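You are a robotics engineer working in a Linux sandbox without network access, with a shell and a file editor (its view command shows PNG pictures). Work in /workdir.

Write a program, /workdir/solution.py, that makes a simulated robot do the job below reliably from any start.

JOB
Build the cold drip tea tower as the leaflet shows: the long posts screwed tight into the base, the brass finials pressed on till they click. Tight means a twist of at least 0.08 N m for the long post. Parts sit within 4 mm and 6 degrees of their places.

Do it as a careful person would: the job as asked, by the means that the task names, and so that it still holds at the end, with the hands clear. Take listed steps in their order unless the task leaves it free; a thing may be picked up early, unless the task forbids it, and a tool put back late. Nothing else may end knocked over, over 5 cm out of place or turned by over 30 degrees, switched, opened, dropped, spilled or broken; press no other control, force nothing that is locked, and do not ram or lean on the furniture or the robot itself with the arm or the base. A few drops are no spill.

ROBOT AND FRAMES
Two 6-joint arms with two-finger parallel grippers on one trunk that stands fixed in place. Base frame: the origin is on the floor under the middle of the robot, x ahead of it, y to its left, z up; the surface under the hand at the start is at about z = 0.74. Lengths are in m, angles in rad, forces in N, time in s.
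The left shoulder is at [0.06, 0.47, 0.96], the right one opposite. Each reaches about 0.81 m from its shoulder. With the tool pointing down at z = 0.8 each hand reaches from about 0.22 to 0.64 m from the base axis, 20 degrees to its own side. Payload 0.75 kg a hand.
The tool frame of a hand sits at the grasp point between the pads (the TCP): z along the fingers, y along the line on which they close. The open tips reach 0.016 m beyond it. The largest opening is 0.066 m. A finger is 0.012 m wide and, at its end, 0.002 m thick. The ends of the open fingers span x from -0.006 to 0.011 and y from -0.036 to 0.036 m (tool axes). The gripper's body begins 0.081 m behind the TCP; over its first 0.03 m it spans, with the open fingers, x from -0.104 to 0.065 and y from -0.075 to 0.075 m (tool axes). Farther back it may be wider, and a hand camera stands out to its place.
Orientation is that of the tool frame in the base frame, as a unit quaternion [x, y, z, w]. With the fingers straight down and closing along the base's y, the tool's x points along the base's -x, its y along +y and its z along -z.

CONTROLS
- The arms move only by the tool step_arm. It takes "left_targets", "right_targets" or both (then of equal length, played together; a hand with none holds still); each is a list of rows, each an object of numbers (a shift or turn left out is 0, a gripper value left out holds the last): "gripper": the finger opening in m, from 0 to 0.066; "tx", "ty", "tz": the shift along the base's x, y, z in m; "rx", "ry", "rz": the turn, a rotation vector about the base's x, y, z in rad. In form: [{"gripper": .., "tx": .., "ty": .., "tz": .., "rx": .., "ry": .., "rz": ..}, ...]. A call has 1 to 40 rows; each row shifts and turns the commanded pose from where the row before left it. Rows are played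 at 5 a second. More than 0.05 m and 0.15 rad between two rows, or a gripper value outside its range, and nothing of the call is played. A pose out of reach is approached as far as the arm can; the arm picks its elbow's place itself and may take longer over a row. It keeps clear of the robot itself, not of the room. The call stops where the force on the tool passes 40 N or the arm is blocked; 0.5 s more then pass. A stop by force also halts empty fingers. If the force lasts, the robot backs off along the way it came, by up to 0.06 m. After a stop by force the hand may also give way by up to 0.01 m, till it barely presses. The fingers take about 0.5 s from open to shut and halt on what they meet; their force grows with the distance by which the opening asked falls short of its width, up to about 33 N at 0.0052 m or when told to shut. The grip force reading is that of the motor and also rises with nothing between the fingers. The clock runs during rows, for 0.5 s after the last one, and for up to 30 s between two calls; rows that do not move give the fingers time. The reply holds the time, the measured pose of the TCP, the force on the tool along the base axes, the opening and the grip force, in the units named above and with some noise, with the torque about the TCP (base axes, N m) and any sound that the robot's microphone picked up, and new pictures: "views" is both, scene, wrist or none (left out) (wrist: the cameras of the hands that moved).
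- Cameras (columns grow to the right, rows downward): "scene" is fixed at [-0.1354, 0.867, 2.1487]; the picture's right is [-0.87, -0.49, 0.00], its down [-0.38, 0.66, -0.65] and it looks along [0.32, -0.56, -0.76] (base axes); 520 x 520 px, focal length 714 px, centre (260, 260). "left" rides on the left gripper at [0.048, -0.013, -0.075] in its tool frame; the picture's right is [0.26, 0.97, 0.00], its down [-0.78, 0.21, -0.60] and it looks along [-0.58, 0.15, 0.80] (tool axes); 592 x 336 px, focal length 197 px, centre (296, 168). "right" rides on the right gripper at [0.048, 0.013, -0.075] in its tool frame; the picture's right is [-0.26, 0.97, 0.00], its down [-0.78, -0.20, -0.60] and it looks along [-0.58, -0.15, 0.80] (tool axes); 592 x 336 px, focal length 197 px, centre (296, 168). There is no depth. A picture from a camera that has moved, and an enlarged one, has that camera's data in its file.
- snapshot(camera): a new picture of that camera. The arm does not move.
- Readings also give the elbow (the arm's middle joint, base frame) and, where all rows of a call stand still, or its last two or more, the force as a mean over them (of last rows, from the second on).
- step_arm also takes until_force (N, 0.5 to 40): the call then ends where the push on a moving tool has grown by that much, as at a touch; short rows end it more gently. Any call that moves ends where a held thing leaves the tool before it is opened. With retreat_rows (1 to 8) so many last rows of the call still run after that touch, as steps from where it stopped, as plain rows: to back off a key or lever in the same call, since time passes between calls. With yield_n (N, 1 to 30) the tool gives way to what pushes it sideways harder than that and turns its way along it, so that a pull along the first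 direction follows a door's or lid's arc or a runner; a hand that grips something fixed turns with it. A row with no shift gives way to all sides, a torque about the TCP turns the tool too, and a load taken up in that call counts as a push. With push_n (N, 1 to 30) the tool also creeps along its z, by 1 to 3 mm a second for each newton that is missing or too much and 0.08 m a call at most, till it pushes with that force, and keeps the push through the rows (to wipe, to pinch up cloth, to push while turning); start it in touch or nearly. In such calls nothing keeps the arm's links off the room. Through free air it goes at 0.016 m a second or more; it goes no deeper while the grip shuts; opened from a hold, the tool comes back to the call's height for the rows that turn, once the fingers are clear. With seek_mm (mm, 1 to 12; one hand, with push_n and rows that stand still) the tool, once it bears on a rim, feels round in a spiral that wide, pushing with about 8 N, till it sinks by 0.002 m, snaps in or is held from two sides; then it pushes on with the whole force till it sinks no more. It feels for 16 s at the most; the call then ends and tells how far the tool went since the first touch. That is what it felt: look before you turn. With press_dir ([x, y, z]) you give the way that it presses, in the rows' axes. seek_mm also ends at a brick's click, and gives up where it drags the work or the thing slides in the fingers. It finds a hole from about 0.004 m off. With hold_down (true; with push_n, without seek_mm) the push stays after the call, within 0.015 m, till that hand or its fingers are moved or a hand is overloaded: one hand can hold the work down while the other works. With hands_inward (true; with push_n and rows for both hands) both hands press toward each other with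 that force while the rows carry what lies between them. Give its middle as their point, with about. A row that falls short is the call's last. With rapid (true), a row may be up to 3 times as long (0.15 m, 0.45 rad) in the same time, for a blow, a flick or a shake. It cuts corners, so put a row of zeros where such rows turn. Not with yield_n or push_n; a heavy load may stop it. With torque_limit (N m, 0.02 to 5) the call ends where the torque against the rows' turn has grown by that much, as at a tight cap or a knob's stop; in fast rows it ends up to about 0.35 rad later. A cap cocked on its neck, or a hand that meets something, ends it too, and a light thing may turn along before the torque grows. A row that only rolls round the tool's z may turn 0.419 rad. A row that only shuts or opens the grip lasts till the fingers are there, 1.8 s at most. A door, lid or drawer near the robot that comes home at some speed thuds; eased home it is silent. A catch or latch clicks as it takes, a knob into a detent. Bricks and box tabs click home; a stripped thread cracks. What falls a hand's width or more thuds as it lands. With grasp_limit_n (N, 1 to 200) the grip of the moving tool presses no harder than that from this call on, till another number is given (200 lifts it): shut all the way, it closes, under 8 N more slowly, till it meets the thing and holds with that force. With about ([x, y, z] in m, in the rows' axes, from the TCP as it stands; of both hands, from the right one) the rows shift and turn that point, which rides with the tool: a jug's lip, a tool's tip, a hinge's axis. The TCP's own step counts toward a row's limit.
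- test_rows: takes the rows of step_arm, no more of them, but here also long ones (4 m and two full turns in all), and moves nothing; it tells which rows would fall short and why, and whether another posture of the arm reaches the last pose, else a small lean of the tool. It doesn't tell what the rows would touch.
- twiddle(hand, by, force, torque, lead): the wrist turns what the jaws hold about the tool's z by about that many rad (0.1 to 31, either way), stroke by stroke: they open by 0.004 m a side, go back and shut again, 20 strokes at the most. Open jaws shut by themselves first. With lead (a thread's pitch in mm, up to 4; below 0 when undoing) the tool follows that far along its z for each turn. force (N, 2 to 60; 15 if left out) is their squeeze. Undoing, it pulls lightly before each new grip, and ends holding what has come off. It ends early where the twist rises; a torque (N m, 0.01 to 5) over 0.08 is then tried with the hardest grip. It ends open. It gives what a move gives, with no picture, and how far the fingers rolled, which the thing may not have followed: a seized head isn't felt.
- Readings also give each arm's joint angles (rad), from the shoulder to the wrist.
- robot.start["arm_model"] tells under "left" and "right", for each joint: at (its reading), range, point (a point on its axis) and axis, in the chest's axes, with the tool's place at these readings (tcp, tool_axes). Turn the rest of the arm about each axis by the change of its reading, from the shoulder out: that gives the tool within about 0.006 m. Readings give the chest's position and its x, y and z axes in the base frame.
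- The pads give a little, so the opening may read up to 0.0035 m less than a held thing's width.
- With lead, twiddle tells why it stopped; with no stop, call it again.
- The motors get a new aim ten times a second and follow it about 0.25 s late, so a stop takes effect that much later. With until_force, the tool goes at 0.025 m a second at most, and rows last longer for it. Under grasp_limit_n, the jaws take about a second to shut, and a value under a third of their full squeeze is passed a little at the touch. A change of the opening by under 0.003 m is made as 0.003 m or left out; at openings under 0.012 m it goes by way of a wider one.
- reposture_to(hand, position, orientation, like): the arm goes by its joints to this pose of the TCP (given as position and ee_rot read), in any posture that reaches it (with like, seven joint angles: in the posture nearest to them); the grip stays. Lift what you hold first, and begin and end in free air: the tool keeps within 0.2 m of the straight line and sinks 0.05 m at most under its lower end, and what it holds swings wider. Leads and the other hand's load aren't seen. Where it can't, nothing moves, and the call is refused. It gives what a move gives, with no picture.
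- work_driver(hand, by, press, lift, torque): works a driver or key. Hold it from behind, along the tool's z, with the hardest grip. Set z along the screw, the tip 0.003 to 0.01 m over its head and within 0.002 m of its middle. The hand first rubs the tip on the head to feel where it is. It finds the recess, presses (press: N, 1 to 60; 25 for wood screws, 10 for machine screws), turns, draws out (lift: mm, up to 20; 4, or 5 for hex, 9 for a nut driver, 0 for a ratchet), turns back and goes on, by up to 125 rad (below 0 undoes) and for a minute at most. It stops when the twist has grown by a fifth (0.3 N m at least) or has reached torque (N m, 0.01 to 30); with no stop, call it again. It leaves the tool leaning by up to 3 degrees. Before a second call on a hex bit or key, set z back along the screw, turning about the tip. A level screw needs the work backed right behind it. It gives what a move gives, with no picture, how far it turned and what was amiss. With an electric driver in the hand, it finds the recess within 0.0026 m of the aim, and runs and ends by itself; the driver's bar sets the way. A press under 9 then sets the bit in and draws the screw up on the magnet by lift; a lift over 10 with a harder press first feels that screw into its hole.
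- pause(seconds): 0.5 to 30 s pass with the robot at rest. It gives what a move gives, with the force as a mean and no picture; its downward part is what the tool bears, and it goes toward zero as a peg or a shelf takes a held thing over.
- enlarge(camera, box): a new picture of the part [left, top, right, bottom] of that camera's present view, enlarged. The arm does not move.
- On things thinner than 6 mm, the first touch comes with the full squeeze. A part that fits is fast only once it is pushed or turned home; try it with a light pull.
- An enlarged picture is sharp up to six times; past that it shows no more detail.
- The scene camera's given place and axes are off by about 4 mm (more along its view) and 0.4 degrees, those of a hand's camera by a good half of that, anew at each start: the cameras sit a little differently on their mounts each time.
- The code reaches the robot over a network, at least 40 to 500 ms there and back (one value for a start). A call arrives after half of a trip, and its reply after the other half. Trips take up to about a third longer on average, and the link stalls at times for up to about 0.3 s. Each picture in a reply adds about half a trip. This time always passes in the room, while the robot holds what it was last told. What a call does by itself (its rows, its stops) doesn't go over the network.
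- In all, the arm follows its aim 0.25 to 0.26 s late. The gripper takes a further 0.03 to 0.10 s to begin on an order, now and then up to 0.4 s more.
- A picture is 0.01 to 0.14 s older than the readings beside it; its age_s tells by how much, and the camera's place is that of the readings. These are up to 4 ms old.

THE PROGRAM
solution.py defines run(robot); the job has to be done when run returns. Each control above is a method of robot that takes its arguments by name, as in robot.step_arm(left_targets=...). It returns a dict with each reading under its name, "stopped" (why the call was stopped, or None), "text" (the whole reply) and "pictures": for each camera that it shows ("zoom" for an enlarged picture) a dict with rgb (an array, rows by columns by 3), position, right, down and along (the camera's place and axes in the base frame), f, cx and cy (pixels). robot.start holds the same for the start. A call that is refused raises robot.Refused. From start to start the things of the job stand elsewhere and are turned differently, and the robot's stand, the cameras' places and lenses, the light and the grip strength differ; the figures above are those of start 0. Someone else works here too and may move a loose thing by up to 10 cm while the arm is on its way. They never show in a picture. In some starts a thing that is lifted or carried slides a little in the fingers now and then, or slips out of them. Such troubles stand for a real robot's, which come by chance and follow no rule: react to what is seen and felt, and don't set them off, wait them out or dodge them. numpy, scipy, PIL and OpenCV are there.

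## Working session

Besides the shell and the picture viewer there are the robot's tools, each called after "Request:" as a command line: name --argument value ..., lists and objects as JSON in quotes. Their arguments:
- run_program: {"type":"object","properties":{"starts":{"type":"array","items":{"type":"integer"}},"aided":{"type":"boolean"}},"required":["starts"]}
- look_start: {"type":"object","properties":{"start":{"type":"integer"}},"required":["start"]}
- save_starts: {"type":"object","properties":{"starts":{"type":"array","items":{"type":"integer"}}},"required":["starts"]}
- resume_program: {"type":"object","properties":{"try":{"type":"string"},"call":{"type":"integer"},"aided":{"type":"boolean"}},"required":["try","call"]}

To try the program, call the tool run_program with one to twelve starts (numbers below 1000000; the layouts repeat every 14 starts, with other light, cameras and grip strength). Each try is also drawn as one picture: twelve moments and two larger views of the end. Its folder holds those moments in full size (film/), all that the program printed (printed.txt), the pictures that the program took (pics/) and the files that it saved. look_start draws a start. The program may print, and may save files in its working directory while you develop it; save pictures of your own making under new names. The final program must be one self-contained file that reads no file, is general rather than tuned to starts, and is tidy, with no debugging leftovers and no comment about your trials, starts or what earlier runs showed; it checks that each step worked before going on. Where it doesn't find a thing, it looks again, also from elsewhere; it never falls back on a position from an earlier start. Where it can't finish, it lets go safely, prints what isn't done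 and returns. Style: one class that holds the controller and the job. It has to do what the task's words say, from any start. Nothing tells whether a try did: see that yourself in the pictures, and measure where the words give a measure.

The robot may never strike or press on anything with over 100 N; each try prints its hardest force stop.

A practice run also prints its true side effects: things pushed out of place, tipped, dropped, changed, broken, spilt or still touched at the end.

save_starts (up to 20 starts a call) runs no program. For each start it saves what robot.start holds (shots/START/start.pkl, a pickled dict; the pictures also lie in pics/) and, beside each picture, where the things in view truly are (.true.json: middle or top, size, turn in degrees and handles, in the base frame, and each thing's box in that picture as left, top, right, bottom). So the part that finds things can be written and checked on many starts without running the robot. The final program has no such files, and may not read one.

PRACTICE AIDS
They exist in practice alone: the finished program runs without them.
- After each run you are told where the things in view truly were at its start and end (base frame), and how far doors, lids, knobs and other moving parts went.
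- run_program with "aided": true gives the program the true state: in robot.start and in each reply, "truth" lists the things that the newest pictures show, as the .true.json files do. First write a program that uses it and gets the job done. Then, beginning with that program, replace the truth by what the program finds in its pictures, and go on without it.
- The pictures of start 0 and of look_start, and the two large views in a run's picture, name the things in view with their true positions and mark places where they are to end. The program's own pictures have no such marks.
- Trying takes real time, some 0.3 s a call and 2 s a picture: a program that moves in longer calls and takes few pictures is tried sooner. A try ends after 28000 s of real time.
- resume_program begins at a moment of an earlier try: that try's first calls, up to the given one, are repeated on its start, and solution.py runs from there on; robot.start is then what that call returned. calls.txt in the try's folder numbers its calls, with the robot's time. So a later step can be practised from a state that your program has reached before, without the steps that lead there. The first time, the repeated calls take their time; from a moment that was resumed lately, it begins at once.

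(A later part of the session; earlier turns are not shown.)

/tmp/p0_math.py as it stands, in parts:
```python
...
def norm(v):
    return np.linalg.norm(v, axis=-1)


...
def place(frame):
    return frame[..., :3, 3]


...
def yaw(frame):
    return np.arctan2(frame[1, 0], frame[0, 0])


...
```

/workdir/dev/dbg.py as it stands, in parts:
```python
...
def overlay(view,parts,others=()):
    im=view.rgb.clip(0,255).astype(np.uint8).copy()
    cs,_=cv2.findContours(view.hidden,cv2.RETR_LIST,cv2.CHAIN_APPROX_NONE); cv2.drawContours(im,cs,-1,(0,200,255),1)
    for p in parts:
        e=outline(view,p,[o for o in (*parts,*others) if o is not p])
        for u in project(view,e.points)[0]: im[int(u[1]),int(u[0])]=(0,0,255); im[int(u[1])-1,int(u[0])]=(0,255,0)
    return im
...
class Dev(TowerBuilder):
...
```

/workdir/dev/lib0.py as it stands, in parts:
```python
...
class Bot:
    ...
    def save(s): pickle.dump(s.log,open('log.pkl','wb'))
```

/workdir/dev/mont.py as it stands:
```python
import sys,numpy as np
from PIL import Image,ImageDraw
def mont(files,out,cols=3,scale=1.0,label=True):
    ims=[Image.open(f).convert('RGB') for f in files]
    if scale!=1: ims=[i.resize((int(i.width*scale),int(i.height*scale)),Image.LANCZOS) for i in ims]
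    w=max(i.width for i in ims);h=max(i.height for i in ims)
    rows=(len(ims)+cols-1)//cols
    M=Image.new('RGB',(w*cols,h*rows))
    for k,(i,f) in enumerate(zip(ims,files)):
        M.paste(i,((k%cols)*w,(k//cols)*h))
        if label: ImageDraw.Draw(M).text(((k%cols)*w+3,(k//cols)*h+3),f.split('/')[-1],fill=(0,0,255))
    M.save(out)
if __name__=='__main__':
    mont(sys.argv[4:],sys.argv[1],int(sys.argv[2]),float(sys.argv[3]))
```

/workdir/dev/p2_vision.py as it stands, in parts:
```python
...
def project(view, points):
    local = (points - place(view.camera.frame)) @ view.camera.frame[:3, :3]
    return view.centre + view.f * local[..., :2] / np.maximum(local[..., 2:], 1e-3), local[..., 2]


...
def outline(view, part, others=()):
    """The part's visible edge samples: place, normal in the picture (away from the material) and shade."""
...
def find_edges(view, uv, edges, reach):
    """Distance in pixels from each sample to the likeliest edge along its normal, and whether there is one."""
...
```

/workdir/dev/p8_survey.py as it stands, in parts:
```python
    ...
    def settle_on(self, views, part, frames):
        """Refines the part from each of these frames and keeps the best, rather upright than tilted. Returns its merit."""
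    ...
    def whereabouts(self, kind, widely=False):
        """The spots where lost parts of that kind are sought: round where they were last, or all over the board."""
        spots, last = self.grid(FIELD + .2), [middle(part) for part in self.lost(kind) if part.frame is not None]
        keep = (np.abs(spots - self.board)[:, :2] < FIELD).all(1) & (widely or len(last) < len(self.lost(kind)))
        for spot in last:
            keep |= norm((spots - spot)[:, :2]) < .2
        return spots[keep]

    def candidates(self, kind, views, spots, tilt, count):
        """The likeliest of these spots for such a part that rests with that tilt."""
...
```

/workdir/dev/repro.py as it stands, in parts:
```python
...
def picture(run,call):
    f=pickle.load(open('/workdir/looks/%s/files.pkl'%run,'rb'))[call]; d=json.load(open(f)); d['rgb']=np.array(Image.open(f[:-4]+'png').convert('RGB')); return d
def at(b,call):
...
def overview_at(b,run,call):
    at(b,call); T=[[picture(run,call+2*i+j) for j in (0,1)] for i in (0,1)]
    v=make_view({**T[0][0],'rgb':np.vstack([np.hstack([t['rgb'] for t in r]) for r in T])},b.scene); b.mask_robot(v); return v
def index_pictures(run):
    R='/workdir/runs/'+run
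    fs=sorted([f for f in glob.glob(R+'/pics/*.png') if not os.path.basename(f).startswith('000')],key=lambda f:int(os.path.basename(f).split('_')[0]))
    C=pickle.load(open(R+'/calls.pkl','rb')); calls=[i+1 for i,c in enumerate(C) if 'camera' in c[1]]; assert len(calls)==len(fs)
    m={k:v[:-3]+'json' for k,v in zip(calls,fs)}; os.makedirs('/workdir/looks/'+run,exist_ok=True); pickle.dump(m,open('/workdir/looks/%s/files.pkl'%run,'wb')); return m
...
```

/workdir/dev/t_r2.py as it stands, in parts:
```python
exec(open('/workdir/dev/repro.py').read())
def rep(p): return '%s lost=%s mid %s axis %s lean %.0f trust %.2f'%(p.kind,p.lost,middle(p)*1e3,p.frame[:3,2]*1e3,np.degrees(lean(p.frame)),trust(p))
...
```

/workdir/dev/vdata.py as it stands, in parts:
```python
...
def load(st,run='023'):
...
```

Request:
run_program --starts '[48,67,65,59,64,56,61,63,69,66]' --aided true

```text
start 48: the program ran to its end; ended at 1700 s after 1022 calls; force stops 0; side effects: none; picture: runs/029_start48/film.png
truly, at the start (base frame, m): ring shelf middle [0.52, 0.315, 0.767], turned -90.0 degrees; ring shelf middle [0.34, 0.215, 0.767], turned -90.0 degrees; short post middle [0.47, -0.14, 0.802], turned -90.0 degrees; short post middle [0.47, -0.21, 0.802], turned -90.0 degrees; short post middle [0.47, -0.28, 0.802], turned -90.0 degrees; tea flask middle [0.298, -0.155, 0.795], turned -57.0 degrees; leaf glass middle [0.479, -0.359, 0.786], turned 92.0 degrees; water globe middle [0.285, -0.414, 0.803], turned 63.0 degrees; globe lid middle [0.513, 0.175, 0.765], turned 132.0 degrees; long post middle [0.565, -0.14, 0.836], turned 90.0 degrees; brass finial middle [0.585, 0.163, 0.763], turned 54.0 degrees; long post middle [0.565, -0.21, 0.836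], turned 90.0 degrees; brass finial middle [0.58, 0.115, 0.763], turned 90.0 degrees; long post middle [0.565, -0.28, 0.836], turned 90.0 degrees; brass finial middle [0.58, 0.055, 0.763], turned 90.0 degrees; tower base middle [0.435, 0.01, 0.761], turned -90.0 degrees
truly, at the end (base frame, m): ring shelf middle [0.433, 0.01, 0.898], turned -89.0 degrees; ring shelf middle [0.433, 0.009, 0.993], turned 31.0 degrees; short post middle [0.401, -0.048, 0.956], turned -70.0 degrees; short post middle [0.4, 0.066, 0.956], turned -91.0 degrees; short post middle [0.5, 0.009, 0.956], turned -111.0 degrees; tea flask middle [0.433, 0.009, 0.813], turned 5.0 degrees; leaf glass middle [0.434, 0.01, 0.909], turned 93.0 degrees; water globe middle [0.434, 0.009, 1.025], turned -167.0 degrees; globe lid middle [0.433, 0.009, 1.096], turned 130.0 degrees; long post middle [0.401, -0.048, 0.838], turned 130.0 degrees; brass finial middle [0.401, -0.048, 1.011], turned 54.0 degrees; long post middle [0.4, 0.066, 0.838], turned 107.0 degrees; brass finial middle [0.4, 0.066, 1.011], turned 71.0 degrees; long post middle [0.499, 0.01, 0.838], turned 98.0 degrees; brass finial middle [0.5, 0.009, 1.011], turned 100.0 degrees
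The tower is built.

start 67: the program ran to its end; ended at 2461 s after 1353 calls; force stops 0; side effects: none; picture: runs/029_start67/film.png
truly, at the start (base frame, m): ring shelf middle [0.52, 0.315, 0.767], turned -90.0 degrees; ring shelf middle [0.34, 0.215, 0.767], turned -90.0 degrees; short post middle [0.47, -0.14, 0.802], turned -90.0 degrees; short post middle [0.47, -0.21, 0.802], turned -90.0 degrees; short post middle [0.47, -0.28, 0.802], turned -90.0 degrees; tea flask middle [0.282, -0.123, 0.795], turned 114.0 degrees; leaf glass middle [0.27, 0.006, 0.786], turned -51.0 degrees; water globe middle [0.295, -0.384, 0.813], turned -46.0 degrees; globe lid middle [0.575, -0.03, 0.765], turned -90.0 degrees; long post middle [0.565, -0.14, 0.836], turned 90.0 degrees; brass finial middle [0.493, 0.153, 0.763], turned -19.0 degrees; long post middle [0.565, -0.21, 0.836], turned 90.0 degrees; brass finial middle [0.671, 0.176, 0.753], turned -21.0 degrees; long post middle [0.565, -0.28, 0.836], turned 90.0 degrees; brass finial middle [0.58, 0.055, 0.763], turned 90.0 degrees; tower base middle [0.435, 0.01, 0.761], turned -90.0 degrees
truly, at the end (base frame, m): ring shelf middle [0.435, 0.013, 0.898], turned -92.0 degrees; ring shelf middle [0.436, 0.012, 0.993], turned 28.0 degrees; short post middle [0.4, -0.044, 0.956], turned -81.0 degrees; short post middle [0.405, 0.07, 0.956], turned -107.0 degrees; short post middle [0.502, 0.01, 0.956], turned -112.0 degrees; tea flask middle [0.437, 0.013, 0.813], turned 133.0 degrees; leaf glass middle [0.436, 0.012, 0.909], turned -73.0 degrees; water globe middle [0.434, 0.011, 1.025], turned 60.0 degrees; globe lid middle [0.434, 0.01, 1.096], turned -152.0 degrees; long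 post middle [0.4, -0.043, 0.838], turned 109.0 degrees; brass finial middle [0.405, 0.07, 1.011], turned -30.0 degrees; long post middle [0.405, 0.071, 0.838], turned 102.0 degrees; brass finial middle [0.502, 0.01, 1.011], turned 62.0 degrees; long post middle [0.502, 0.009, 0.838], turned 96.0 degrees; brass finial middle [0.4, -0.044, 1.011], turned 88.0 degrees
Setback: the post does not screw in.
Setback: the left arm finds no free way.
Setback: the left arm finds no free way.
Setback: the left arm finds no free way.
Setback: the left arm finds no free way.
The tower is built.

start 65: the program ran to its end; ended at 46 s after 26 calls; force stops 0; side effects: none; picture: runs/029_start65/film.png
truly, at the start (base frame, m): ring shelf middle [0.57, 0.365, 0.767], turned -90.0 degrees; ring shelf middle [0.39, 0.265, 0.767], turned -90.0 degrees; short post middle [0.52, -0.09, 0.802], turned -90.0 degrees; short post middle [0.52, -0.16, 0.802], turned -90.0 degrees; short post middle [0.52, -0.23, 0.802], turned -90.0 degrees; tea flask middle [0.32, -0.16, 0.795], turned 176.0 degrees; leaf glass middle [0.595, -0.328, 0.786], turned -42.0 degrees; water globe middle [0.45, -0.341, 0.813], turned -163.0 degrees; globe lid middle [0.321, 0.043, 0.765], turned -4.0 degrees; long post middle [0.615, -0.09, 0.836], turned 90.0 degrees; brass finial middle [0.701, 0.208, 0.751], turned -125.0 degrees; long post middle [0.615, -0.16, 0.836], turned 90.0 degrees; brass finial middle [0.454, 0.423, 0.763], turned 55.0 degrees; long post middle [0.615, -0.23, 0.836], turned 90.0 degrees; brass finial middle [0.63, 0.105, 0.763], turned 90.0 degrees; tower base middle [0.485, 0.06, 0.761], turned -90.0 degrees
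truly, at the end (base frame, m): ring shelf middle [0.57, 0.365, 0.767], turned -90.0 degrees; ring shelf middle [0.39, 0.265, 0.767], turned -90.0 degrees; short post middle [0.52, -0.09, 0.802], turned -90.0 degrees; short post middle [0.52, -0.16, 0.802], turned -90.0 degrees; short post middle [0.52, -0.23, 0.802], turned -90.0 degrees; tea flask middle [0.32, -0.16, 0.795], turned 176.0 degrees; leaf glass middle [0.595, -0.328, 0.786], turned -42.0 degrees; water globe middle [0.45, -0.341, 0.813], turned -163.0 degrees; globe lid middle [0.321, 0.043, 0.765], turned -4.0 degrees; long post middle [0.615, -0.09, 0.836], turned 90.0 degrees; brass finial middle [0.701, 0.208, 0.751], turned -125.0 degrees; long post middle [0.615, -0.16, 0.836], turned 90.0 degrees; brass finial middle [0.454, 0.423, 0.763], turned 55.0 degrees; long post middle [0.615, -0.23, 0.836], turned 90.0 degrees; brass finial middle [0.63, 0.105, 0.763], turned 90.0 degrees
The tower is not begun: the base is not to be seen.

start 59: the program ran to its end; ended at 2409 s after 1373 calls; force stops 0; side effects: dt lid is still touched; picture: runs/029_start59/film.png
truly, at the start (base frame, m): ring shelf middle [0.57, 0.315, 0.767], turned -90.0 degrees; ring shelf middle [0.39, 0.215, 0.767], turned -90.0 degrees; short post middle [0.52, -0.14, 0.802], turned -90.0 degrees; short post middle [0.52, -0.21, 0.802], turned -90.0 degrees; short post middle [0.52, -0.28, 0.802], turned -90.0 degrees; tea flask middle [0.335, -0.013, 0.795], turned -65.0 degrees; leaf glass middle [0.583, -0.387, 0.786], turned 34.0 degrees; water globe middle [0.423, -0.21, 0.813], turned -170.0 degrees; globe lid middle [0.625, -0.03, 0.765], turned -90.0 degrees; long post middle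 [0.615, -0.14, 0.836], turned 90.0 degrees; brass finial middle [0.443, 0.329, 0.763], turned 5.0 degrees; long post middle [0.615, -0.21, 0.836], turned 90.0 degrees; brass finial middle [0.549, 0.145, 0.763], turned 26.0 degrees; long post middle [0.615, -0.28, 0.836], turned 90.0 degrees; brass finial middle [0.369, 0.089, 0.763], turned -168.0 degrees; tower base middle [0.485, 0.01, 0.761], turned -90.0 degrees
truly, at the end (base frame, m): ring shelf middle [0.481, 0.009, 0.898], turned -93.0 degrees; ring shelf middle [0.48, 0.008, 0.993], turned -93.0 degrees; short post middle [0.445, -0.047, 0.956], turned -92.0 degrees; short post middle [0.45, 0.067, 0.956], turned -91.0 degrees; short post middle [0.547, 0.005, 0.956], turned -113.0 degrees; tea flask middle [0.479, 0.008, 0.813], turned -76.0 degrees; leaf glass middle [0.481, 0.01, 0.909], turned 61.0 degrees; water globe middle [0.479, 0.009, 1.025], turned 157.0 degrees; globe lid middle [0.314, -0.092, 1.079], turned -92.0 degrees; long post middle [0.445, -0.048, 0.838], turned 129.0 degrees; brass finial middle [0.45, 0.067, 1.011], turned 38.0 degrees; long post middle [0.45, 0.067, 0.838], turned 105.0 degrees; brass finial middle [0.547, 0.005, 1.011], turned 47.0 degrees; long post middle [0.547, 0.005, 0.838], turned 94.0 degrees; brass finial middle [0.445, -0.047, 1.011], turned 169.0 degrees; tower base middle [0.481, 0.008, 0.761], turned -93.0 degrees
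Setback: the lid is not where it was.
Setback: the lid can't be aimed at its place.
Setback: the lid can't be aimed at its place.
Setback: the lid can't be aimed at its place.
Setback: the lid can't be aimed at its place.
 s.nset>MAXSET: raise RuntimeError('too many setbacks')
                      ^^^^^^^^^^^^^^^^^^^^^^^^^^^^^^^^^^^^^^^
RuntimeError: too many setbacks

start 64: the program ran to its end; ended at 1836 s after 1161 calls; force stops 0; side effects: none; picture: runs/029_start64/film.png
truly, at the start (base frame, m): ring shelf middle [0.57, 0.365, 0.767], turned -90.0 degrees; ring shelf middle [0.39, 0.265, 0.767], turned -90.0 degrees; short post middle [0.52, -0.09, 0.802], turned -90.0 degrees; short post middle [0.52, -0.16, 0.802], turned -90.0 degrees; short post middle [0.52, -0.23, 0.802], turned -90.0 degrees; tea flask middle [0.336, 0.004, 0.795], turned -177.0 degrees; leaf glass middle [0.529, -0.316, 0.786], turned -101.0 degrees; water globe middle [0.432, -0.198, 0.813], turned -91.0 degrees; globe lid middle [0.625, 0.02, 0.765], turned -90.0 degrees; long post middle [0.615, -0.09, 0.836], turned 90.0 degrees; brass finial middle [0.511, 0.219, 0.763], turned -163.0 degrees; long post middle [0.615, -0.16, 0.836], turned 90.0 degrees; brass finial middle [0.601, 0.203, 0.763], turned -120.0 degrees; long post middle [0.615, -0.23, 0.836], turned 90.0 degrees; brass finial middle [0.569, 0.256, 0.763], turned 7.0 degrees; wiper cage middle [0.52, -0.75, 0.775], turned -90.0 degrees
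truly, at the end (base frame, m): ring shelf middle [0.485, 0.061, 0.898], turned -87.0 degrees; ring shelf middle [0.486, 0.061, 0.993], turned -88.0 degrees; short post middle [0.454, 0.003, 0.956], turned -76.0 degrees; tea flask middle [0.485, 0.06, 0.813], turned 172.0 degrees; leaf glass middle [0.486, 0.062, 0.909], turned -99.0 degrees; water globe middle [0.484, 0.06, 1.025], turned -30.0 degrees; globe lid middle [0.484, 0.061, 1.096], turned -119.0 degrees; brass finial middle [0.454, 0.003, 1.011], turned -148.0 degrees; long post middle [0.454, 0.002, 0.838], turned 119.0 degrees; brass finial middle [0.551, 0.064, 1.011], turned -116.0 degrees; long post middle [0.449, 0.116, 0.838], turned 96.0 degrees; brass finial middle [0.449, 0.117, 1.011], turned -11.0 degrees
The tower is built.

start 56: the program ran to its end; ended at 1609 s after 948 calls; force stops 0; side effects: none; picture: runs/029_start56/film.png
truly, at the start (base frame, m): ring shelf middle [0.52, 0.215, 0.767], turned -90.0 degrees; ring shelf middle [0.34, 0.115, 0.767], turned -90.0 degrees; short post middle [0.47, -0.24, 0.802], turned -90.0 degrees; short post middle [0.47, -0.31, 0.802], turned -90.0 degrees; short post middle [0.47, -0.38, 0.802], turned -90.0 degrees; tea flask middle [0.469, -0.464, 0.795], turned -35.0 degrees; leaf glass middle [0.328, -0.265, 0.786], turned -173.0 degrees; water globe middle [0.35, -0.44, 0.817], turned -90.0 degrees; globe lid middle [0.595, 0.084, 0.765], turned 177.0 degrees; long post middle [0.565, -0.24, 0.836], turned 90.0 degrees; brass finial middle [0.473, 0.082, 0.763], turned -36.0 degrees; long post middle [0.565, -0.31, 0.836], turned 90.0 degrees; brass finial middle [0.406, 0.268, 0.763], turned -88.0 degrees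; long post middle [0.565, -0.38, 0.836], turned 90.0 degrees; brass finial middle [0.287, -0.035, 0.763], turned 145.0 degrees; tower base middle [0.435, -0.09, 0.761], turned -90.0 degrees
truly, at the end (base frame, m): ring shelf middle [0.434, -0.09, 0.993], turned -92.0 degrees; ring shelf middle [0.434, -0.09, 0.898], turned -91.0 degrees; short post middle [0.4, -0.146, 0.956], turned -81.0 degrees; short post middle [0.403, -0.033, 0.956], turned -94.0 degrees; tea flask middle [0.434, -0.09, 0.813], turned 14.0 degrees; leaf glass middle [0.435, -0.09, 0.909], turned 146.0 degrees; water globe middle [0.433, -0.09, 1.025], turned 20.0 degrees; globe lid middle [0.432, -0.09, 1.096], turned 146.0 degrees; long post middle [0.403, -0.032, 0.838], turned 103.0 degrees; brass finial middle [0.403, -0.033, 1.011], turned -18.0 degrees; long post middle [0.5, -0.092, 0.838], turned 99.0 degrees; brass finial middle [0.5, -0.093, 1.011], turned -30.0 degrees; long post middle [0.399, -0.146, 0.838], turned 117.0 degrees; brass finial middle [0.4, -0.146, 1.011], turned 113.0 degrees
The tower is built.

start 61: the program ran to its end; ended at 2103 s after 1175 calls; force stops 0; side effects: none; picture: runs/029_start61/film.png
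truly, at the start (base frame, m): ring shelf middle [0.57, 0.365, 0.767], turned -90.0 degrees; ring shelf middle [0.39, 0.265, 0.767], turned -90.0 degrees; short post middle [0.52, -0.09, 0.802], turned -90.0 degrees; short post middle [0.52, -0.16, 0.802], turned -90.0 degrees; short post middle [0.52, -0.23, 0.802], turned -90.0 degrees; tea flask middle [0.33, 0.047, 0.795], turned -110.0 degrees; leaf glass middle [0.514, -0.321, 0.786], turned -82.0 degrees; water globe middle [0.379, -0.169, 0.813], turned -97.0 degrees; globe lid middle [0.35, -0.067, 0.765], turned -142.0 degrees; long post middle [0.615, -0.09, 0.836], turned 90.0 degrees; brass finial middle [0.664, 0.212, 0.763], turned 111.0 degrees; long post middle [0.615, -0.16, 0.836], turned 90.0 degrees; brass finial middle [0.502, 0.23, 0.763], turned 72.0 degrees; long post middle [0.615, -0.23, 0.836], turned 90.0 degrees; brass finial middle [0.574, 0.247, 0.763], turned -56.0 degrees; tower base middle [0.485, 0.06, 0.761], turned -90.0 degrees
truly, at the end (base frame, m): ring shelf middle [0.485, 0.061, 0.993], turned -88.0 degrees; ring shelf middle [0.484, 0.061, 0.898], turned -89.0 degrees; short post middle [0.45, 0.118, 0.956], turned -91.0 degrees; short post middle [0.551, 0.063, 0.956], turned -104.0 degrees; tea flask middle [0.485, 0.06, 0.813], turned -139.0 degrees; leaf glass middle [0.483, 0.06, 0.909], turned -24.0 degrees; water globe middle [0.486, 0.061, 1.025], turned -74.0 degrees; globe lid middle [0.487, 0.061, 1.096], turned -149.0 degrees; long post middle [0.551, 0.063, 0.838], turned 149.0 degrees; brass finial middle [0.454, 0.004, 1.011], turned 90.0 degrees; brass finial middle [0.551, 0.063, 1.011], turned 93.0 degrees; long post middle [0.451, 0.118, 0.838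], turned 97.0 degrees; brass finial middle [0.45, 0.118, 1.011], turned -75.0 degrees
Setback: the left arm was stopped in row 8 (left hand): the held thing left the tool; the commanded pose is now the measured one.
Setback: the left arm was stopped in row 8 (left hand): the held thing left the tool; the commanded pose is now the measured one.
Setback: the left arm was stopped in row 6 (left hand): the held thing left the tool; the commanded pose is now the measured one.
Setback: the glass is not where it was.
The tower is built.

start 63: the program ran to its end; ended at 1964 s after 1257 calls; force stops 0; side effects: none; picture: runs/029_start63/film.png
truly, at the start (base frame, m): ring shelf middle [0.57, 0.365, 0.767], turned -90.0 degrees; ring shelf middle [0.39, 0.265, 0.767], turned -90.0 degrees; short post middle [0.52, -0.09, 0.802], turned -90.0 degrees; short post middle [0.52, -0.16, 0.802], turned -90.0 degrees; short post middle [0.52, -0.23, 0.802], turned -90.0 degrees; tea flask middle [0.38, -0.09, 0.795], turned -90.0 degrees; leaf glass middle [0.311, 0.079, 0.786], turned 178.0 degrees; water globe middle [0.452, -0.357, 0.803], turned -178.0 degrees; globe lid middle [0.625, 0.02, 0.765], turned -90.0 degrees; long post middle [0.615, -0.09, 0.836], turned 90.0 degrees; brass finial middle [0.554, 0.22, 0.763], turned -157.0 degrees; long post middle [0.615, -0.16, 0.836], turned 90.0 degrees; brass finial middle [0.63, 0.165, 0.763], turned 90.0 degrees; long post middle [0.615, -0.23, 0.836], turned 90.0 degrees; brass finial middle [0.606, 0.253, 0.763], turned -97.0 degrees; tower base middle [0.485, 0.06, 0.761], turned -90.0 degrees
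truly, at the end (base frame, m): ring shelf middle [0.482, 0.061, 0.898], turned -86.0 degrees; ring shelf middle [0.482, 0.061, 0.993], turned 154.0 degrees; short post middle [0.548, 0.066, 0.956], turned -56.0 degrees; short post middle [0.445, 0.116, 0.956], turned -46.0 degrees; short post middle [0.452, 0.002, 0.956], turned -47.0 degrees; tea flask middle [0.483, 0.062, 0.813], turned -76.0 degrees; leaf glass middle [0.481, 0.06, 0.909], turned 142.0 degrees; water globe middle [0.483, 0.06, 1.025], turned 148.0 degrees; globe lid middle [0.483, 0.06, 1.096], turned -76.0 degrees; long post middle [0.547, 0.065, 0.838], turned 151.0 degrees; brass finial middle [0.548, 0.066, 1.011], turned -153.0 degrees; long post middle [0.452, 0.002, 0.838], turned 119.0 degrees; brass finial middle [0.452, 0.002, 1.011], turned 73.0 degrees; long post middle [0.445, 0.117, 0.838], turned 98.0 degrees; brass finial middle [0.445, 0.116, 1.011], turned -122.0 degrees
Setback: the left arm was stopped in row 7 (left hand): the held thing left the tool; the commanded pose is now the measured one.
Setback: the right arm was stopped in row 7 (right hand): the held thing left the tool; the commanded pose is now the measured one.
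The tower is built.

start 69: the program ran to its end; ended at 59 s after 26 calls; force stops 0; side effects: none; picture: runs/029_start69/film.png
truly, at the start (base frame, m): ring shelf middle [0.52, 0.315, 0.767], turned -90.0 degrees; ring shelf middle [0.34, 0.215, 0.767], turned -90.0 degrees; short post middle [0.47, -0.14, 0.802], turned -90.0 degrees; short post middle [0.47, -0.21, 0.802], turned -90.0 degrees; short post middle [0.47, -0.28, 0.802], turned -90.0 degrees; tea flask middle [0.29, -0.184, 0.795], turned 19.0 degrees; leaf glass middle [0.641, -0.351, 0.781], turned -121.0 degrees; water globe middle [0.448, -0.391, 0.813], turned -139.0 degrees; globe lid middle [0.497, 0.181, 0.765], turned -90.0 degrees; long post middle [0.565, -0.14, 0.836], turned 90.0 degrees; brass finial middle [0.618, 0.183, 0.763], turned -7.0 degrees; long post middle [0.565, -0.21, 0.836], turned 90.0 degrees; brass finial middle [0.58, 0.115, 0.763], turned 90.0 degrees; long post middle [0.565, -0.28, 0.836], turned 90.0 degrees; brass finial middle [0.324, -0.023, 0.763], turned -136.0 degrees; tower base middle [0.435, 0.01, 0.761], turned -90.0 degrees
truly, at the end (base frame, m): ring shelf middle [0.52, 0.315, 0.767], turned -90.0 degrees; ring shelf middle [0.34, 0.215, 0.767], turned -90.0 degrees; short post middle [0.47, -0.14, 0.802], turned -90.0 degrees; short post middle [0.47, -0.21, 0.802], turned -90.0 degrees; short post middle [0.47, -0.28, 0.802], turned -90.0 degrees; tea flask middle [0.29, -0.184, 0.795], turned 19.0 degrees; leaf glass middle [0.641, -0.351, 0.781], turned -121.0 degrees; water globe middle [0.448, -0.391, 0.813], turned -139.0 degrees; globe lid middle [0.497, 0.181, 0.765], turned -90.0 degrees; long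 post middle [0.565, -0.14, 0.836], turned 90.0 degrees; brass finial middle [0.618, 0.183, 0.763], turned -7.0 degrees; long post middle [0.565, -0.21, 0.836], turned 90.0 degrees; brass finial middle [0.58, 0.115, 0.763], turned 90.0 degrees; long post middle [0.565, -0.28, 0.836], turned 90.0 degrees; brass finial middle [0.324, -0.023, 0.763], turned -136.0 degrees
The tower is not begun: the base is not to be seen.

start 66: the program ran to its end; ended at 1892 s after 968 calls; force stops 0; side effects: none; picture: runs/029_start66/film.png
truly, at the start (base frame, m): ring shelf middle [0.52, 0.215, 0.767], turned -90.0 degrees; ring shelf middle [0.34, 0.115, 0.767], turned -90.0 degrees; short post middle [0.47, -0.24, 0.802], turned -90.0 degrees; short post middle [0.47, -0.31, 0.802], turned -90.0 degrees; short post middle [0.47, -0.38, 0.802], turned -90.0 degrees; tea flask middle [0.33, -0.24, 0.795], turned -90.0 degrees; leaf glass middle [0.534, -0.491, 0.786], turned 83.0 degrees; water globe middle [0.347, -0.352, 0.813], turned 107.0 degrees; globe lid middle [0.277, -0.158, 0.765], turned -95.0 degrees; long post middle [0.565, -0.24, 0.836], turned 90.0 degrees; brass finial middle [0.384, 0.264, 0.763], turned 22.0 degrees; long post middle [0.565, -0.31, 0.836], turned 90.0 degrees; brass finial middle [0.463, 0.086, 0.763], turned -17.0 degrees; long post middle [0.565, -0.38, 0.836], turned 90.0 degrees; brass finial middle [0.505, 0.089, 0.763], turned 6.0 degrees; tower base middle [0.435, -0.09, 0.761], turned -90.0 degrees
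truly, at the end (base frame, m): ring shelf middle [0.433, -0.092, 0.993], turned -92.0 degrees; ring shelf middle [0.433, -0.091, 0.898], turned -92.0 degrees; short post middle [0.398, -0.147, 0.956], turned -73.0 degrees; short post middle [0.402, -0.033, 0.956], turned -83.0 degrees; short post middle [0.499, -0.094, 0.956], turned -102.0 degrees; tea flask middle [0.433, -0.091, 0.813], turned -11.0 degrees; leaf glass middle [0.432, -0.09, 0.909], turned 121.0 degrees; water globe middle [0.347, -0.352, 0.813], turned 107.0 degrees; globe lid middle [0.277, -0.158, 0.765], turned -95.0 degrees; long post middle [0.499, -0.094, 0.838], turned 117.0 degrees; brass finial middle [0.499, -0.094, 1.011], turned 101.0 degrees; long post middle [0.402, -0.033, 0.838], turned 110.0 degrees; brass finial middle [0.481, 0.065, 0.761], turned 44.0 degrees; brass finial middle [0.402, -0.033, 1.011], turned 26.0 degrees; tower base middle [0.433, -0.092, 0.761], turned -92.0 degrees; drip tower board middle [0.435, -0.09, 0.765], turned -90.0 degrees
Setback: the left arm was stopped in row 5 (left hand): the held thing left the tool; the commanded pose is now the measured one.
Setback: the finial is not where it was.
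Setback: the finial is not where it was.
Setback: the finial is not where it was.
Setback: the finial is not where it was.
 s.nset>MAXSET: raise RuntimeError('too many setbacks')
                      ^^^^^^^^^^^^^^^^^^^^^^^^^^^^^^^^^^^^^^^
RuntimeError: too many setbacks
```

```bash
cd /workdir; for s in 48 67 59 64 56 61 63 66; do echo == $s; grep "^!\|found\|LOST" runs/029_start$s/log.txt | cut -c1-190; done
```

```text
== 48
!  search 63 t137 ['glass', 'globe', 'flask', 'lid', 'finial', 'finial', 'finial']
== 67
!  search 63 t135 ['glass', 'globe', 'flask', 'lid', 'finial', 'finial', 'finial']
!  search 170 t464 ['finial']
   found finial (array([668. , 183.7, 753.9]), array([-609.3,   18.5, -792.7])) 227 t615
!! SETBACK 687 t1383 long post the post does not screw in
!! SETBACK 1137 t2126 finial the left arm finds no free way
!! SETBACK 1140 t2133 finial the left arm finds no free way
!! SETBACK 1143 t2145 finial the left arm finds no free way
!! SETBACK 1146 t2156 finial the left arm finds no free way
== 59
!  search 63 t146 ['glass', 'globe', 'flask', 'lid', 'finial', 'finial', 'finial']
!! SETBACK 68 t194 long post the lid is not where it was
!  search 84 t220 ['lid']
   found lid (array([627.1, -29.6, 765.2]), array([   0.,    0., 1000.])) 92 t244
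!! SETBACK 1171 t2072 lid the lid can't be aimed at its place
!! SETBACK 1223 t2167 lid the lid can't be aimed at its place
!! SETBACK 1273 t2248 lid the lid can't be aimed at its place
!! SETBACK 1323 t2323 lid the lid can't be aimed at its place
!! SETBACK 1373 t2408 lid the lid can't be aimed at its place
== 64
!  search 63 t138 ['glass', 'globe', 'flask', 'lid', 'finial', 'finial', 'finial']
== 56
!  search 63 t135 ['glass', 'globe', 'flask', 'lid', 'finial', 'finial', 'finial']
== 61
!  search 63 t146 ['glass', 'globe', 'flask', 'lid', 'finial', 'finial', 'finial']
!! SETBACK 651 t1267 shelf the left arm was stopped in row 8 (left hand): the held thing left the tool; the commanded pose is now the measured one
!  search 667 t1294 ['shelf']
   found shelf (array([575.3, 370.4, 767.5]), array([  -0. ,   -0.1, 1000. ])) 670 t1302
!! SETBACK 683 t1330 shelf the left arm was stopped in row 8 (left hand): the held thing left the tool; the commanded pose is now the measured one
!  search 696 t1346 ['shelf']
   found shelf (array([577.2, 364.9, 763.7]), array([  -0.1,    0.3, 1000. ])) 699 t1356
!! SETBACK 711 t1384 shelf the left arm was stopped in row 6 (left hand): the held thing left the tool; the commanded pose is now the measured one
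!  search 724 t1400 ['shelf']
   found shelf (array([579.5, 366.5, 765. ]), array([  -0.1,    0.1, 1000. ])) 727 t1408
!! SETBACK 765 t1485 glass the glass is not where it was
!  search 781 t1513 ['glass']
   found glass (array([ 556.6, -274.3,  787.2]), array([   0.,    0., 1000.])) 784 t1521
== 63
!  search 63 t135 ['glass', 'globe', 'flask', 'lid', 'finial', 'finial', 'finial']
!! SETBACK 965 t1525 shelf the left arm was stopped in row 7 (left hand): the held thing left the tool; the commanded pose is now the measured one
!  search 980 t1546 ['shelf']
   found shelf (array([402.1, 272.4, 766.1]), array([  -0.4,    0. , 1000. ])) 983 t1553
!! SETBACK 1149 t1768 globe the right arm was stopped in row 7 (right hand): the held thing left the tool; the commanded pose is now the measured one
!  search 1165 t1796 ['globe']
   found globe (array([ 456.3, -351.7,  805.2]), array([   0.,    0., 1000.])) 1175 t1841
== 66
!  search 63 t145 ['glass', 'globe', 'flask', 'lid', 'finial', 'finial', 'finial']
!! SETBACK 753 t1446 finial the left arm was stopped in row 5 (left hand): the held thing left the tool; the commanded pose is now the measured one
!  search 769 t1475 ['finial']
   found finial (array([481. ,  70.6, 763.1]), array([   0.,    0., 1000.])) 776 t1502
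!! SETBACK 818 t1586 finial the finial is not where it was
!  search 832 t1611 ['finial']
   found finial (array([480.9,  70.5, 763.1]), array([   0.,    0., 1000.])) 839 t1634
!! SETBACK 843 t1644 finial the finial is not where it was
!  search 858 t1671 ['finial']
   found finial (array([481. ,  70.5, 763.3]), array([   0.,    0., 1000.])) 865 t1693
!! SETBACK 912 t1763 finial the finial is not where it was
!  search 926 t1788 ['finial']
   found finial (array([480.7,  70.1, 761.9]), array([   0.,    0., 1000.])) 938 t1818
!! SETBACK 944 t1839 finial the finial is not where it was
!  search 958 t1861 ['finial']
   found finial (array([480.7,  70.9, 763.5]), array([   0.,    0., 1000.])) 964 t1882
!! SETBACK 968 t1892 finial the finial is not where it was
```

```bash
cd /workdir/dev; cat > t_r3.py <<'E'
exec(open('/workdir/dev/repro.py').read())
for s in (48,67,65,59,64,56,61,63,69,66):
    try: index_pictures('029_start%d'%s)
    except Exception as e: print(s,'index',repr(e))
for s in (65,69):
    run='029_start%d'%s; m=pickle.load(open('/workdir/looks/%s/files.pkl'%run,'rb')); print(list(m))
    T=[[picture(run,list(m)[2*i+j]) for j in (0,1)] for i in (0,1)]
    Image.fromarray(np.vstack([np.hstack([t['rgb'] for t in r]) for r in T])).save('/tmp/o%d.png'%s)
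E
python3 t_r3.py; python3 mont.py /tmp/m.png 2 0.8 /tmp/o65.png /tmp/o69.png
```

```text
[7, 8, 9, 10, 15, 16, 17, 18, 23, 24, 25, 26]
[7, 8, 9, 10, 15, 16, 17, 18, 23, 24, 25, 26]
```

View /tmp/m.png

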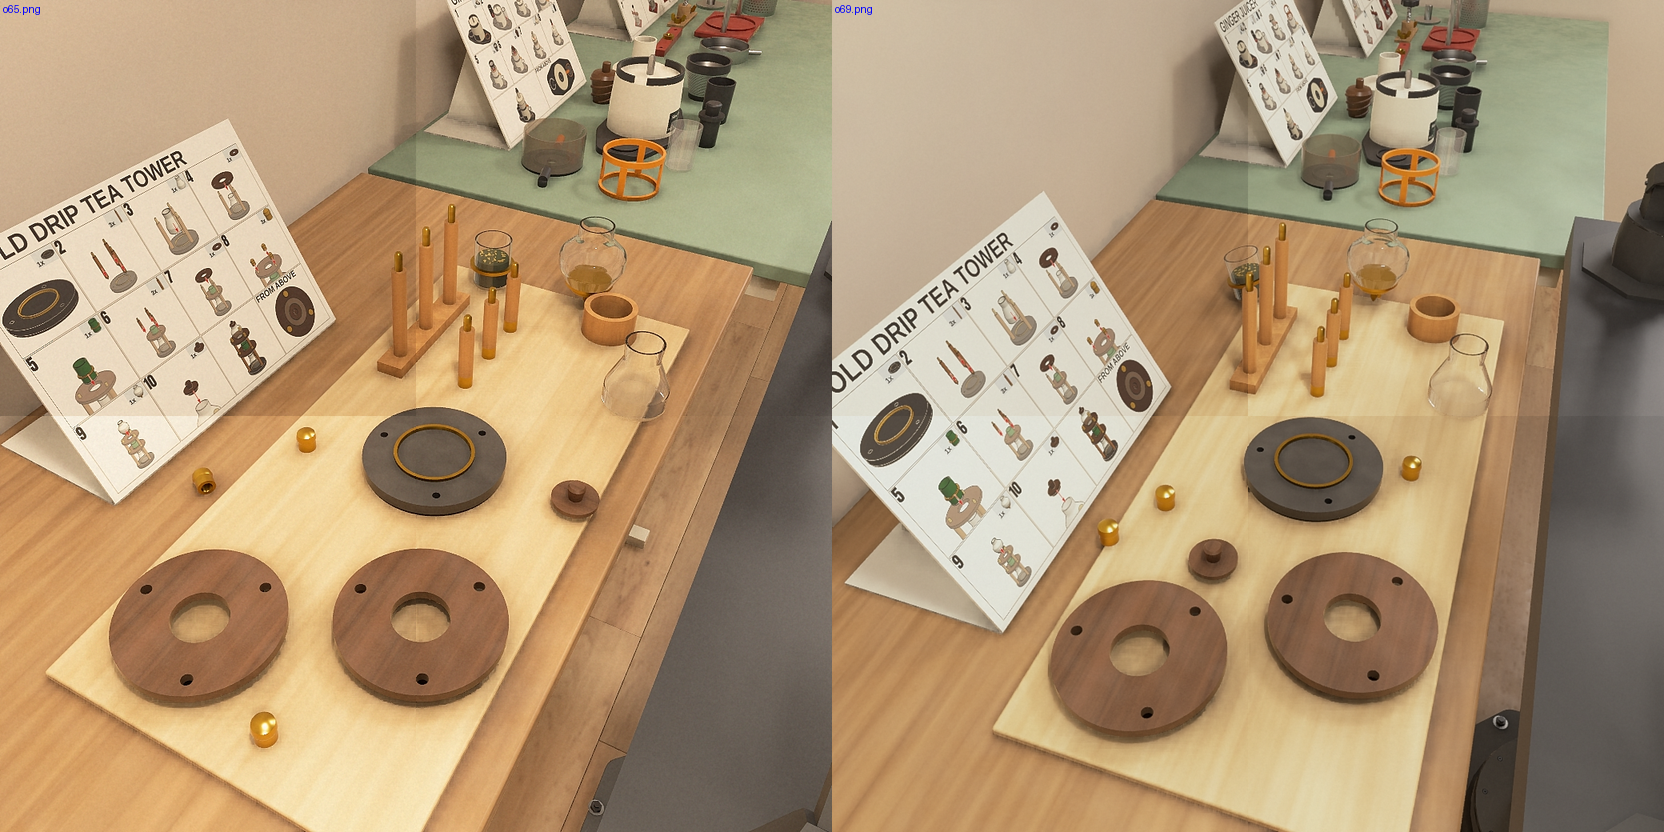

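```bash
cd /workdir/dev; cat > t_r4.py <<'E'
exec(open('/workdir/dev/repro.py').read())
def fresh(run):
    R='/workdir/runs/'+run; C=pickle.load(open(R+'/calls.pkl','rb'))
    ck=[int(f.split('_')[-1][:-4]) for f in glob.glob(R+'/ck_*.pkl')]
    return C,ck
for s in (65,69):
    run='029_start%d'%s; print(fresh(run)[1], sorted(os.listdir('/workdir/runs/'+run+'/pics'))[:8])
    P={n:json.load(open('/workdir/runs/%s/pics/000_%s.json'%(run,n))) for n in ('scene','left','right')} if os.path.exists('/workdir/runs/%s/pics/000_scene.json'%run) else None
    print(P and P['scene'])
E
python3 t_r4.py; cat vdata.py | head -30
```

```text
[] ['000_left.json', '000_left.png', '000_right.json', '000_right.png', '000_scene.json', '000_scene.png', '009_zoom.json', '009_zoom.png']
{'position': [0.1568, 0.6863, 1.4383], 'right': [-0.869, -0.4948, 0.0], 'down': [-0.3218, 0.5653, -0.7595], 'along': [0.3758, -0.6601, -0.6505], 'f': 530.7, 'cx': 260.0, 'cy': 260.0, 'age_s': 0.082}
[] ['000_left.json', '000_left.png', '000_right.json', '000_right.png', '000_scene.json', '000_scene.png', '009_zoom.json', '009_zoom.png']
{'position': [0.275, 0.7113, 1.4373], 'right': [-0.9477, -0.3191, 0.0], 'down': [-0.2074, 0.616, -0.76], 'along': [0.2425, -0.7202, -0.65], 'f': 521.0, 'cx': 260.0, 'cy': 260.0, 'age_s': 0.089}
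exec(open('/workdir/dev/offline.py').read())
import sys,glob
def load(st,run='023'):
    V=pickle.load(open(f'/workdir/runs/{run}_start{st}/V.pkl','rb')); b=Dev(Record(start=V['start'])); views=[]
    W=V['views'][0]['pic']; big=cv2.resize(W['rgb'],None,fx=2,fy=2,interpolation=cv2.INTER_LINEAR)
    def mk(v,pic):
        for a,q,w in zip(b.arms,v['joints'],v['widths']): a.joints=q; a.width=w; a.frame=true_frame(a,q)
        cam=b.scene if v['name']=='scene' else b.camera_of(b.left if v['name']=='left' else b.right)
        view=make_view(pic,cam); b.mask_robot(view); view.tag=v['tag']; return view
    for v in V['views'][1:9]:
        p=v['pic']; s=2*W['f']/p['f']; M=np.array([[s,0,2*W['cx']-s*p['cx']+.5*s-.5],[0,s,2*W['cy']-s*p['cy']+.5*s-.5]])
        cv2.warpAffine(cv2.GaussianBlur(p['rgb'],(0,0),.5),M,big.shape[1::-1],dst=big,borderMode=cv2.BORDER_TRANSPARENT)
    scene=mk(V['views'][0],dict(W,rgb=big,f=2*W['f'],cx=2*W['cx'],cy=2*W['cy']))
    b.T=[t for t in V['truth'] if t['name'] in KIND]
    return b,scene,[mk(v,v['pic']) for v in V['views'][9:]]
def err(b,kind,frame):
    m=place(frame)+frame[:3,2]*DRAWINGS[kind].height/2; T=[np.array(t['centre']) for t in b.T if KIND[t['name']]==kind]
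    return min((m-t for t in T),key=norm)*1e3 if T else m*1e3
def report(b,kind,found): print('  %-10s'%kind,' | '.join('%.2f c%.2f m%.2f n%d e%.0f'%(f[0],f[2],f[3],f[4],norm(err(b,kind,f[1]))) for f in found))
```

Request:
save_starts --starts '[65,69]'

```text
shots/65: start.pkl, pics/000_scene.true.json, pics/000_right.true.json, pics/000_left.true.json
shots/69: start.pkl, pics/000_scene.true.json, pics/000_right.true.json, pics/000_left.true.json
```

```bash
cd /workdir/dev; cat > t_r4.py <<'E'
exec(open('/workdir/dev/repro.py').read())
for s in (65,69):
    run='029_start%d'%s; b=Dev(Record(start=pickle.load(open('/workdir/shots/%d/start.pkl'%s,'rb')))); b.C=pickle.load(open('/workdir/runs/'+run+'/calls.pkl','rb'))
    V=[overview_at(b,run,7)]
    for p in b.candidates('base',V,b.whereabouts('base'),0,4):
        f=place(p.frame)*1e3; m=b.settle_on(V,p,[p.frame]); print(s,f,place(p.frame)*1e3,'yaw %.2f'%yaw(p.frame),p.seen,'%.2f'%m)
        e=outline(V[0],p); uv=project(V[0],e.points)[0]
        if m>.3:
            gap,found=find_edges(V[0],uv,e,np.full(len(uv),2.)); r=norm((e.points-place(p.frame))[:,:2])*1e3
            for lo,hi in ((80,84),(45,47),(41,43),(60,72)):
                k=(r>lo)&(r<hi); print('    r',lo,k.sum(),'found',found[k].sum(),'near',(found&(abs(gap)<.8))[k].sum())
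            u=uv.mean(0).astype(int); im=overlay(V[0],[p])[u[1]-90:u[1]+90,u[0]-110:u[0]+110]; Image.fromarray(im).resize((880,720),Image.NEAREST).save('/tmp/b%d_%.0f.png'%(s,m*100))
E
rm -f /tmp/b6*.png; python3 t_r4.py; python3 mont.py /tmp/m.png 2 0.8 $(ls /tmp/b65_*.png | tail -1) $(ls /tmp/b69_*.png | tail -1)
```

```text
65 [494.  52. 750.] [492.8  52.7 750.1] yaw 0.01 272 0.50
    r 80 54 found 54 near 10
    r 45 92 found 92 near 65
    r 41 84 found 84 near 50
    r 60 42 found 42 near 27
65 [578. 364. 750.] [578.8 361.4 750. ] yaw 0.01 273 0.18
65 [398. 256. 750.] [397.  256.7 750. ] yaw 0.01 273 0.17
65 [ 430. -336.  750.] [ 432.5 -334.4  750. ] yaw -0.09 270 0.15
69 [426.  20. 750.] [426.   24.1 749.9] yaw -0.01 272 0.52
    r 80 54 found 54 near 41
    r 45 92 found 91 near 43
    r 41 84 found 81 near 47
    r 60 42 found 34 near 20
69 [334. 220. 750.] [334.1 220.6 750. ] yaw 0.01 273 0.22
69 [514. 320. 750.] [513.2 319.4 750. ] yaw 0.01 274 0.22
69 [ 338. -296.  750.] [ 338.1 -293.3  750. ] yaw -0.09 270 0.17
```

View /tmp/m.png

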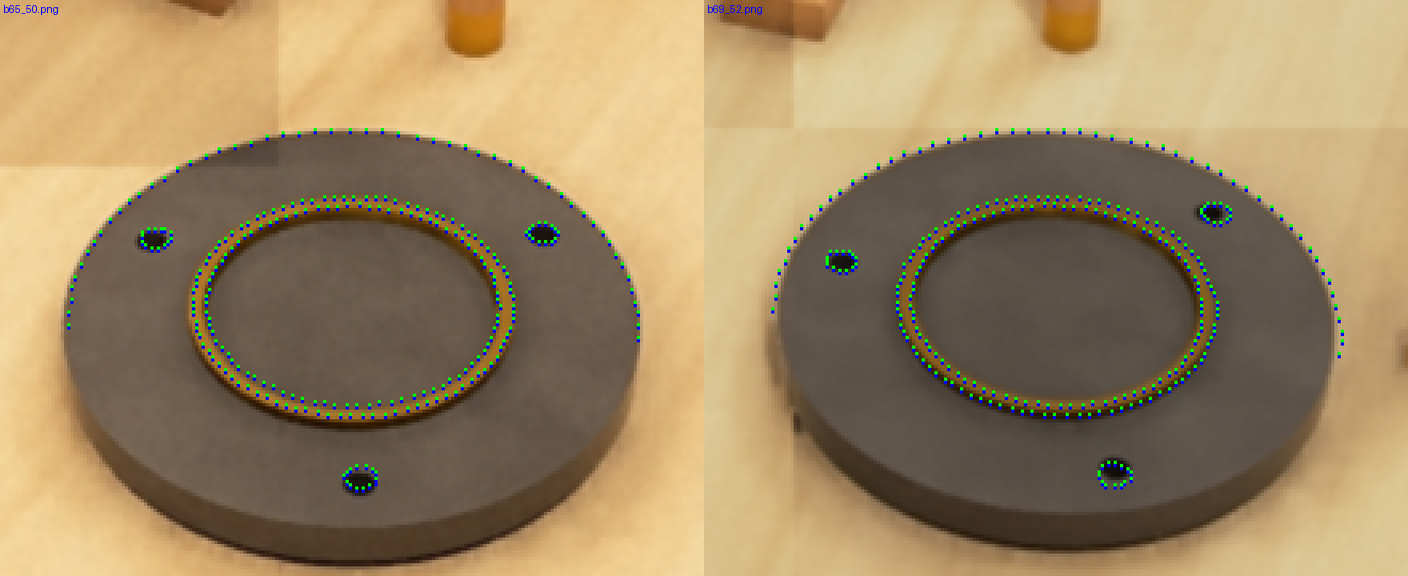

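```bash
cd /workdir; awk '/plan lid/{f=1} f' runs/029_start59/log.txt | cut -c1-150 | head -42; ls runs/029_start59 | grep "^d1[12]"; python3 dev/mont.py /tmp/m.png 2 1 runs/029_start59/d1171_*set.png
```

```text
== plan lid : lid [ 350.  -264.3  750. ] right cost 3.3 tilt 0.80>0.80 cpu 0.4 t1942 final
   1080 t1958 lid 74 0.91 [-0.  -0.5  1.3 -1.9 -0.9 -0. ] F [-0.2 -1.  -2.3] w35.0
   1082 t1960 lid 70 0.91 [ 0.1 -0.  -0.  -0.8  0.1 -0.2] F [0.4 0.4 0.2] w35.0
   1084 t1963 lid 70 0.91 [ -0.1  -0.8  -0.1 -14.2  -2.1  -5.9] F [-0.1  0.3  1.4] w35.0
   retrace [('shelf', 58, np.float64(0.55)), ('globe', 171, np.float64(0.96))] [0. 0. 0.]
   1094 t1991 lid 109 0.83 [ -1.1  -0.5 -24.6   8.4  -1.4   0. ] F [ 1.1  2.  -0.5] w18.3
   retrace [('shelf', 12, np.float64(1.0)), ('globe', 93, np.float64(0.19))] [ 0.  -0.5 37.9]
   1097 t1993 lid 105 0.73 [ -0.8  -0.2 -17.4   8.1 -10.1   0. ] F [1.9 2.7 0.9] w18.3
   retrace [('globe', 62, np.float64(0.18))] [ -7.5 -27.   45.5]
   1100 t1995 lid 107 0.62 [ -4.5 -21.   -9.3  12.1 -16.7   0. ] F [3.9 5.7 2.5] w18.3
   1103 t1998 lid 107 0.65 [ 5.3 21.8 -1.2  6.3  9.3 -0. ] F [2.8 4.3 0.7] w18.3
   1106 t2000 lid 110 0.66 [  1.    1.  -12.   -6.8   0.6   0. ] F [-2.7 -3.8 -3. ] w18.3
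   1109 t2003 lid 106 0.61 [-1.7 -0.1 -6.6  4.8  9.8 -0. ] F [3.5 5.  1.7] w18.3
   1112 t2005 lid 108 0.69 [  5.4   8.3  -1.2 -11.5  -5.2   0. ] F [2.8 3.2 1.9] w18.3
   1115 t2007 lid 108 0.64 [ -4.   -9.8 -14.    2.2   0.2  -0. ] F [-3.8 -4.2 -2.3] w18.3
   1118 t2009 lid 107 0.58 [-1.9  0.3 -9.1  7.7  6.3 -0. ] F [4.2 4.2 2.4] w18.3
   1121 t2012 lid 107 0.72 [  5.9   9.9  -4.1 -11.3 -12.3   0. ] F [1.3 2.6 2.1] w18.3
   1124 t2014 lid 105 0.68 [-1.6 -0.9 -0.5  2.4 -4.6  0. ] F [-3.9 -5.1 -3.2] w18.3
   1125 t2016 lid 105 0.68 [7.3] F [4.7 5.1 4.1] w18.3
   1126 t2018 lid 105 0.68 [6.8] F [ 0.3 -1.6  5.9] w18.3
   1129 t2019 lid 114 0.85 [  0.6  -7.3  -7.3 -46.8  18.4   0. ] F [-1.6 -2.  -1.6] w18.3
   1132 t2022 lid 92 0.65 [ -0.4  -2.9   0.5 -37.9  18.9   0. ] F [2.7 3.5 3.8] w18.3
   1135 t2024 lid 95 0.72 [  6.7   8.2 -16.7 -87.1  36.    0. ] F [3.3 4.6 1.6] w18.3
   1138 t2026 lid 109 0.71 [ 13.9  19.8  -0.3 -22.9  21.1   0. ] F [0.7 0.8 2.6] w18.3
   1141 t2029 lid 90 0.32 [  31.8   41.     5.9 -177.3  226.1    0. ] F [0.6 0.5 0.8] w18.3
   1143 t2029 lid 89 0.47 [  28.4   38.4   12.5 -227.   311.     0. ] F [0.6 0.5 0.8] w18.3
   retrace [('shelf', 8, np.float64(0.5)), ('shelf', 35, np.float64(0.77)), ('short post', 0, 0.0), ('short post', 0, 0.0), ('short post', 39, np.floa
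   1146 t2034 lid 40 0.72 [148.5 162.5 123.5 -37.1 -47.    0. ] F [-0.4 -0.9  0.3] w18.3
  [1147 step_arm] None ["right hand out of reach, approached as far as the arm can: row 22 (row 22: the arm would meet the robot's body; short by 0.01
   1149 t2041 lid 70 0.61 [ 287.4  309.4  256.5 -268.2   97.6    0. ] F [5.5 2.6 9.4] w18.0
  [1150 step_arm] None ["right hand out of reach, approached as far as the arm can: row 1 (row 1: the arm would meet the robot's body; short by 0.008 
  [1151 step_arm] None ["right hand out of reach, approached as far as the arm can: row 1 (row 1: the arm would meet the robot's body; short by 0.012 
   1153 t2044 lid 68 0.59 [ 286.2  308.5  256.9 -283.5  120.8    0. ] F [5.7 2.8 9. ] w18.0
  [1154 step_arm] None ["right hand out of reach, approached as far as the arm can: row 2 (row 2: the arm would meet the robot's body; short by 0.003 
  [1155 step_arm] None ['right hand out of reach, approached as far as the arm can: row 7 (row 7: joint 6 at its end (1 is at the shoulder); short by 
   1157 t2049 lid 79 0.59 [ 275.   309.1  247.  -263.9  165.     0. ] F [-1.5 -1.7 -0.1] w17.6
  [1158 step_arm] None ['right hand out of reach, approached as far as the arm can: row 34 (row 34: joint 6 at its end (1 is at the shoulder); short b
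  [1159 step_arm] None ['right hand out of reach, approached as far as the arm can: row 3 (row 3: joint 6 at its end (1 is at the shoulder); short by 
   1161 t2058 lid 39 0.92 [ 85.1 162.8  60.3   7.1 264.4  -0. ] F [-1.7 -2.2 -2.1] w17.6
  [1162 step_arm] None ['right hand out of reach, approached as far as the arm can: row 4 (row 4: joint 6 at its end (1 is at the shoulder); short by 
   1164 t2061 lid 52 0.85 [ 69.  136.3  38.6  19.4 247.4  -0. ] F [-2.1 -3.2 -2.7] w17.6
  [1165 step_arm] None ['right hand out of reach, approached as far as the arm can: row 2 (row 2: joint 6 at its end (1 is at the shoulder); short by 
d1124_058_rightaimlid.png
d1124_059_leftaimlid.png
d1171_060_leftset.png
d1171_061_rightset.png
d1171_062_leftset.png
d1223_063_leftset.png
d1223_064_rightset.png
d1223_065_leftset.png
d1273_066_leftset.png
d1273_067_rightset.png
d1273_068_leftset.png
```

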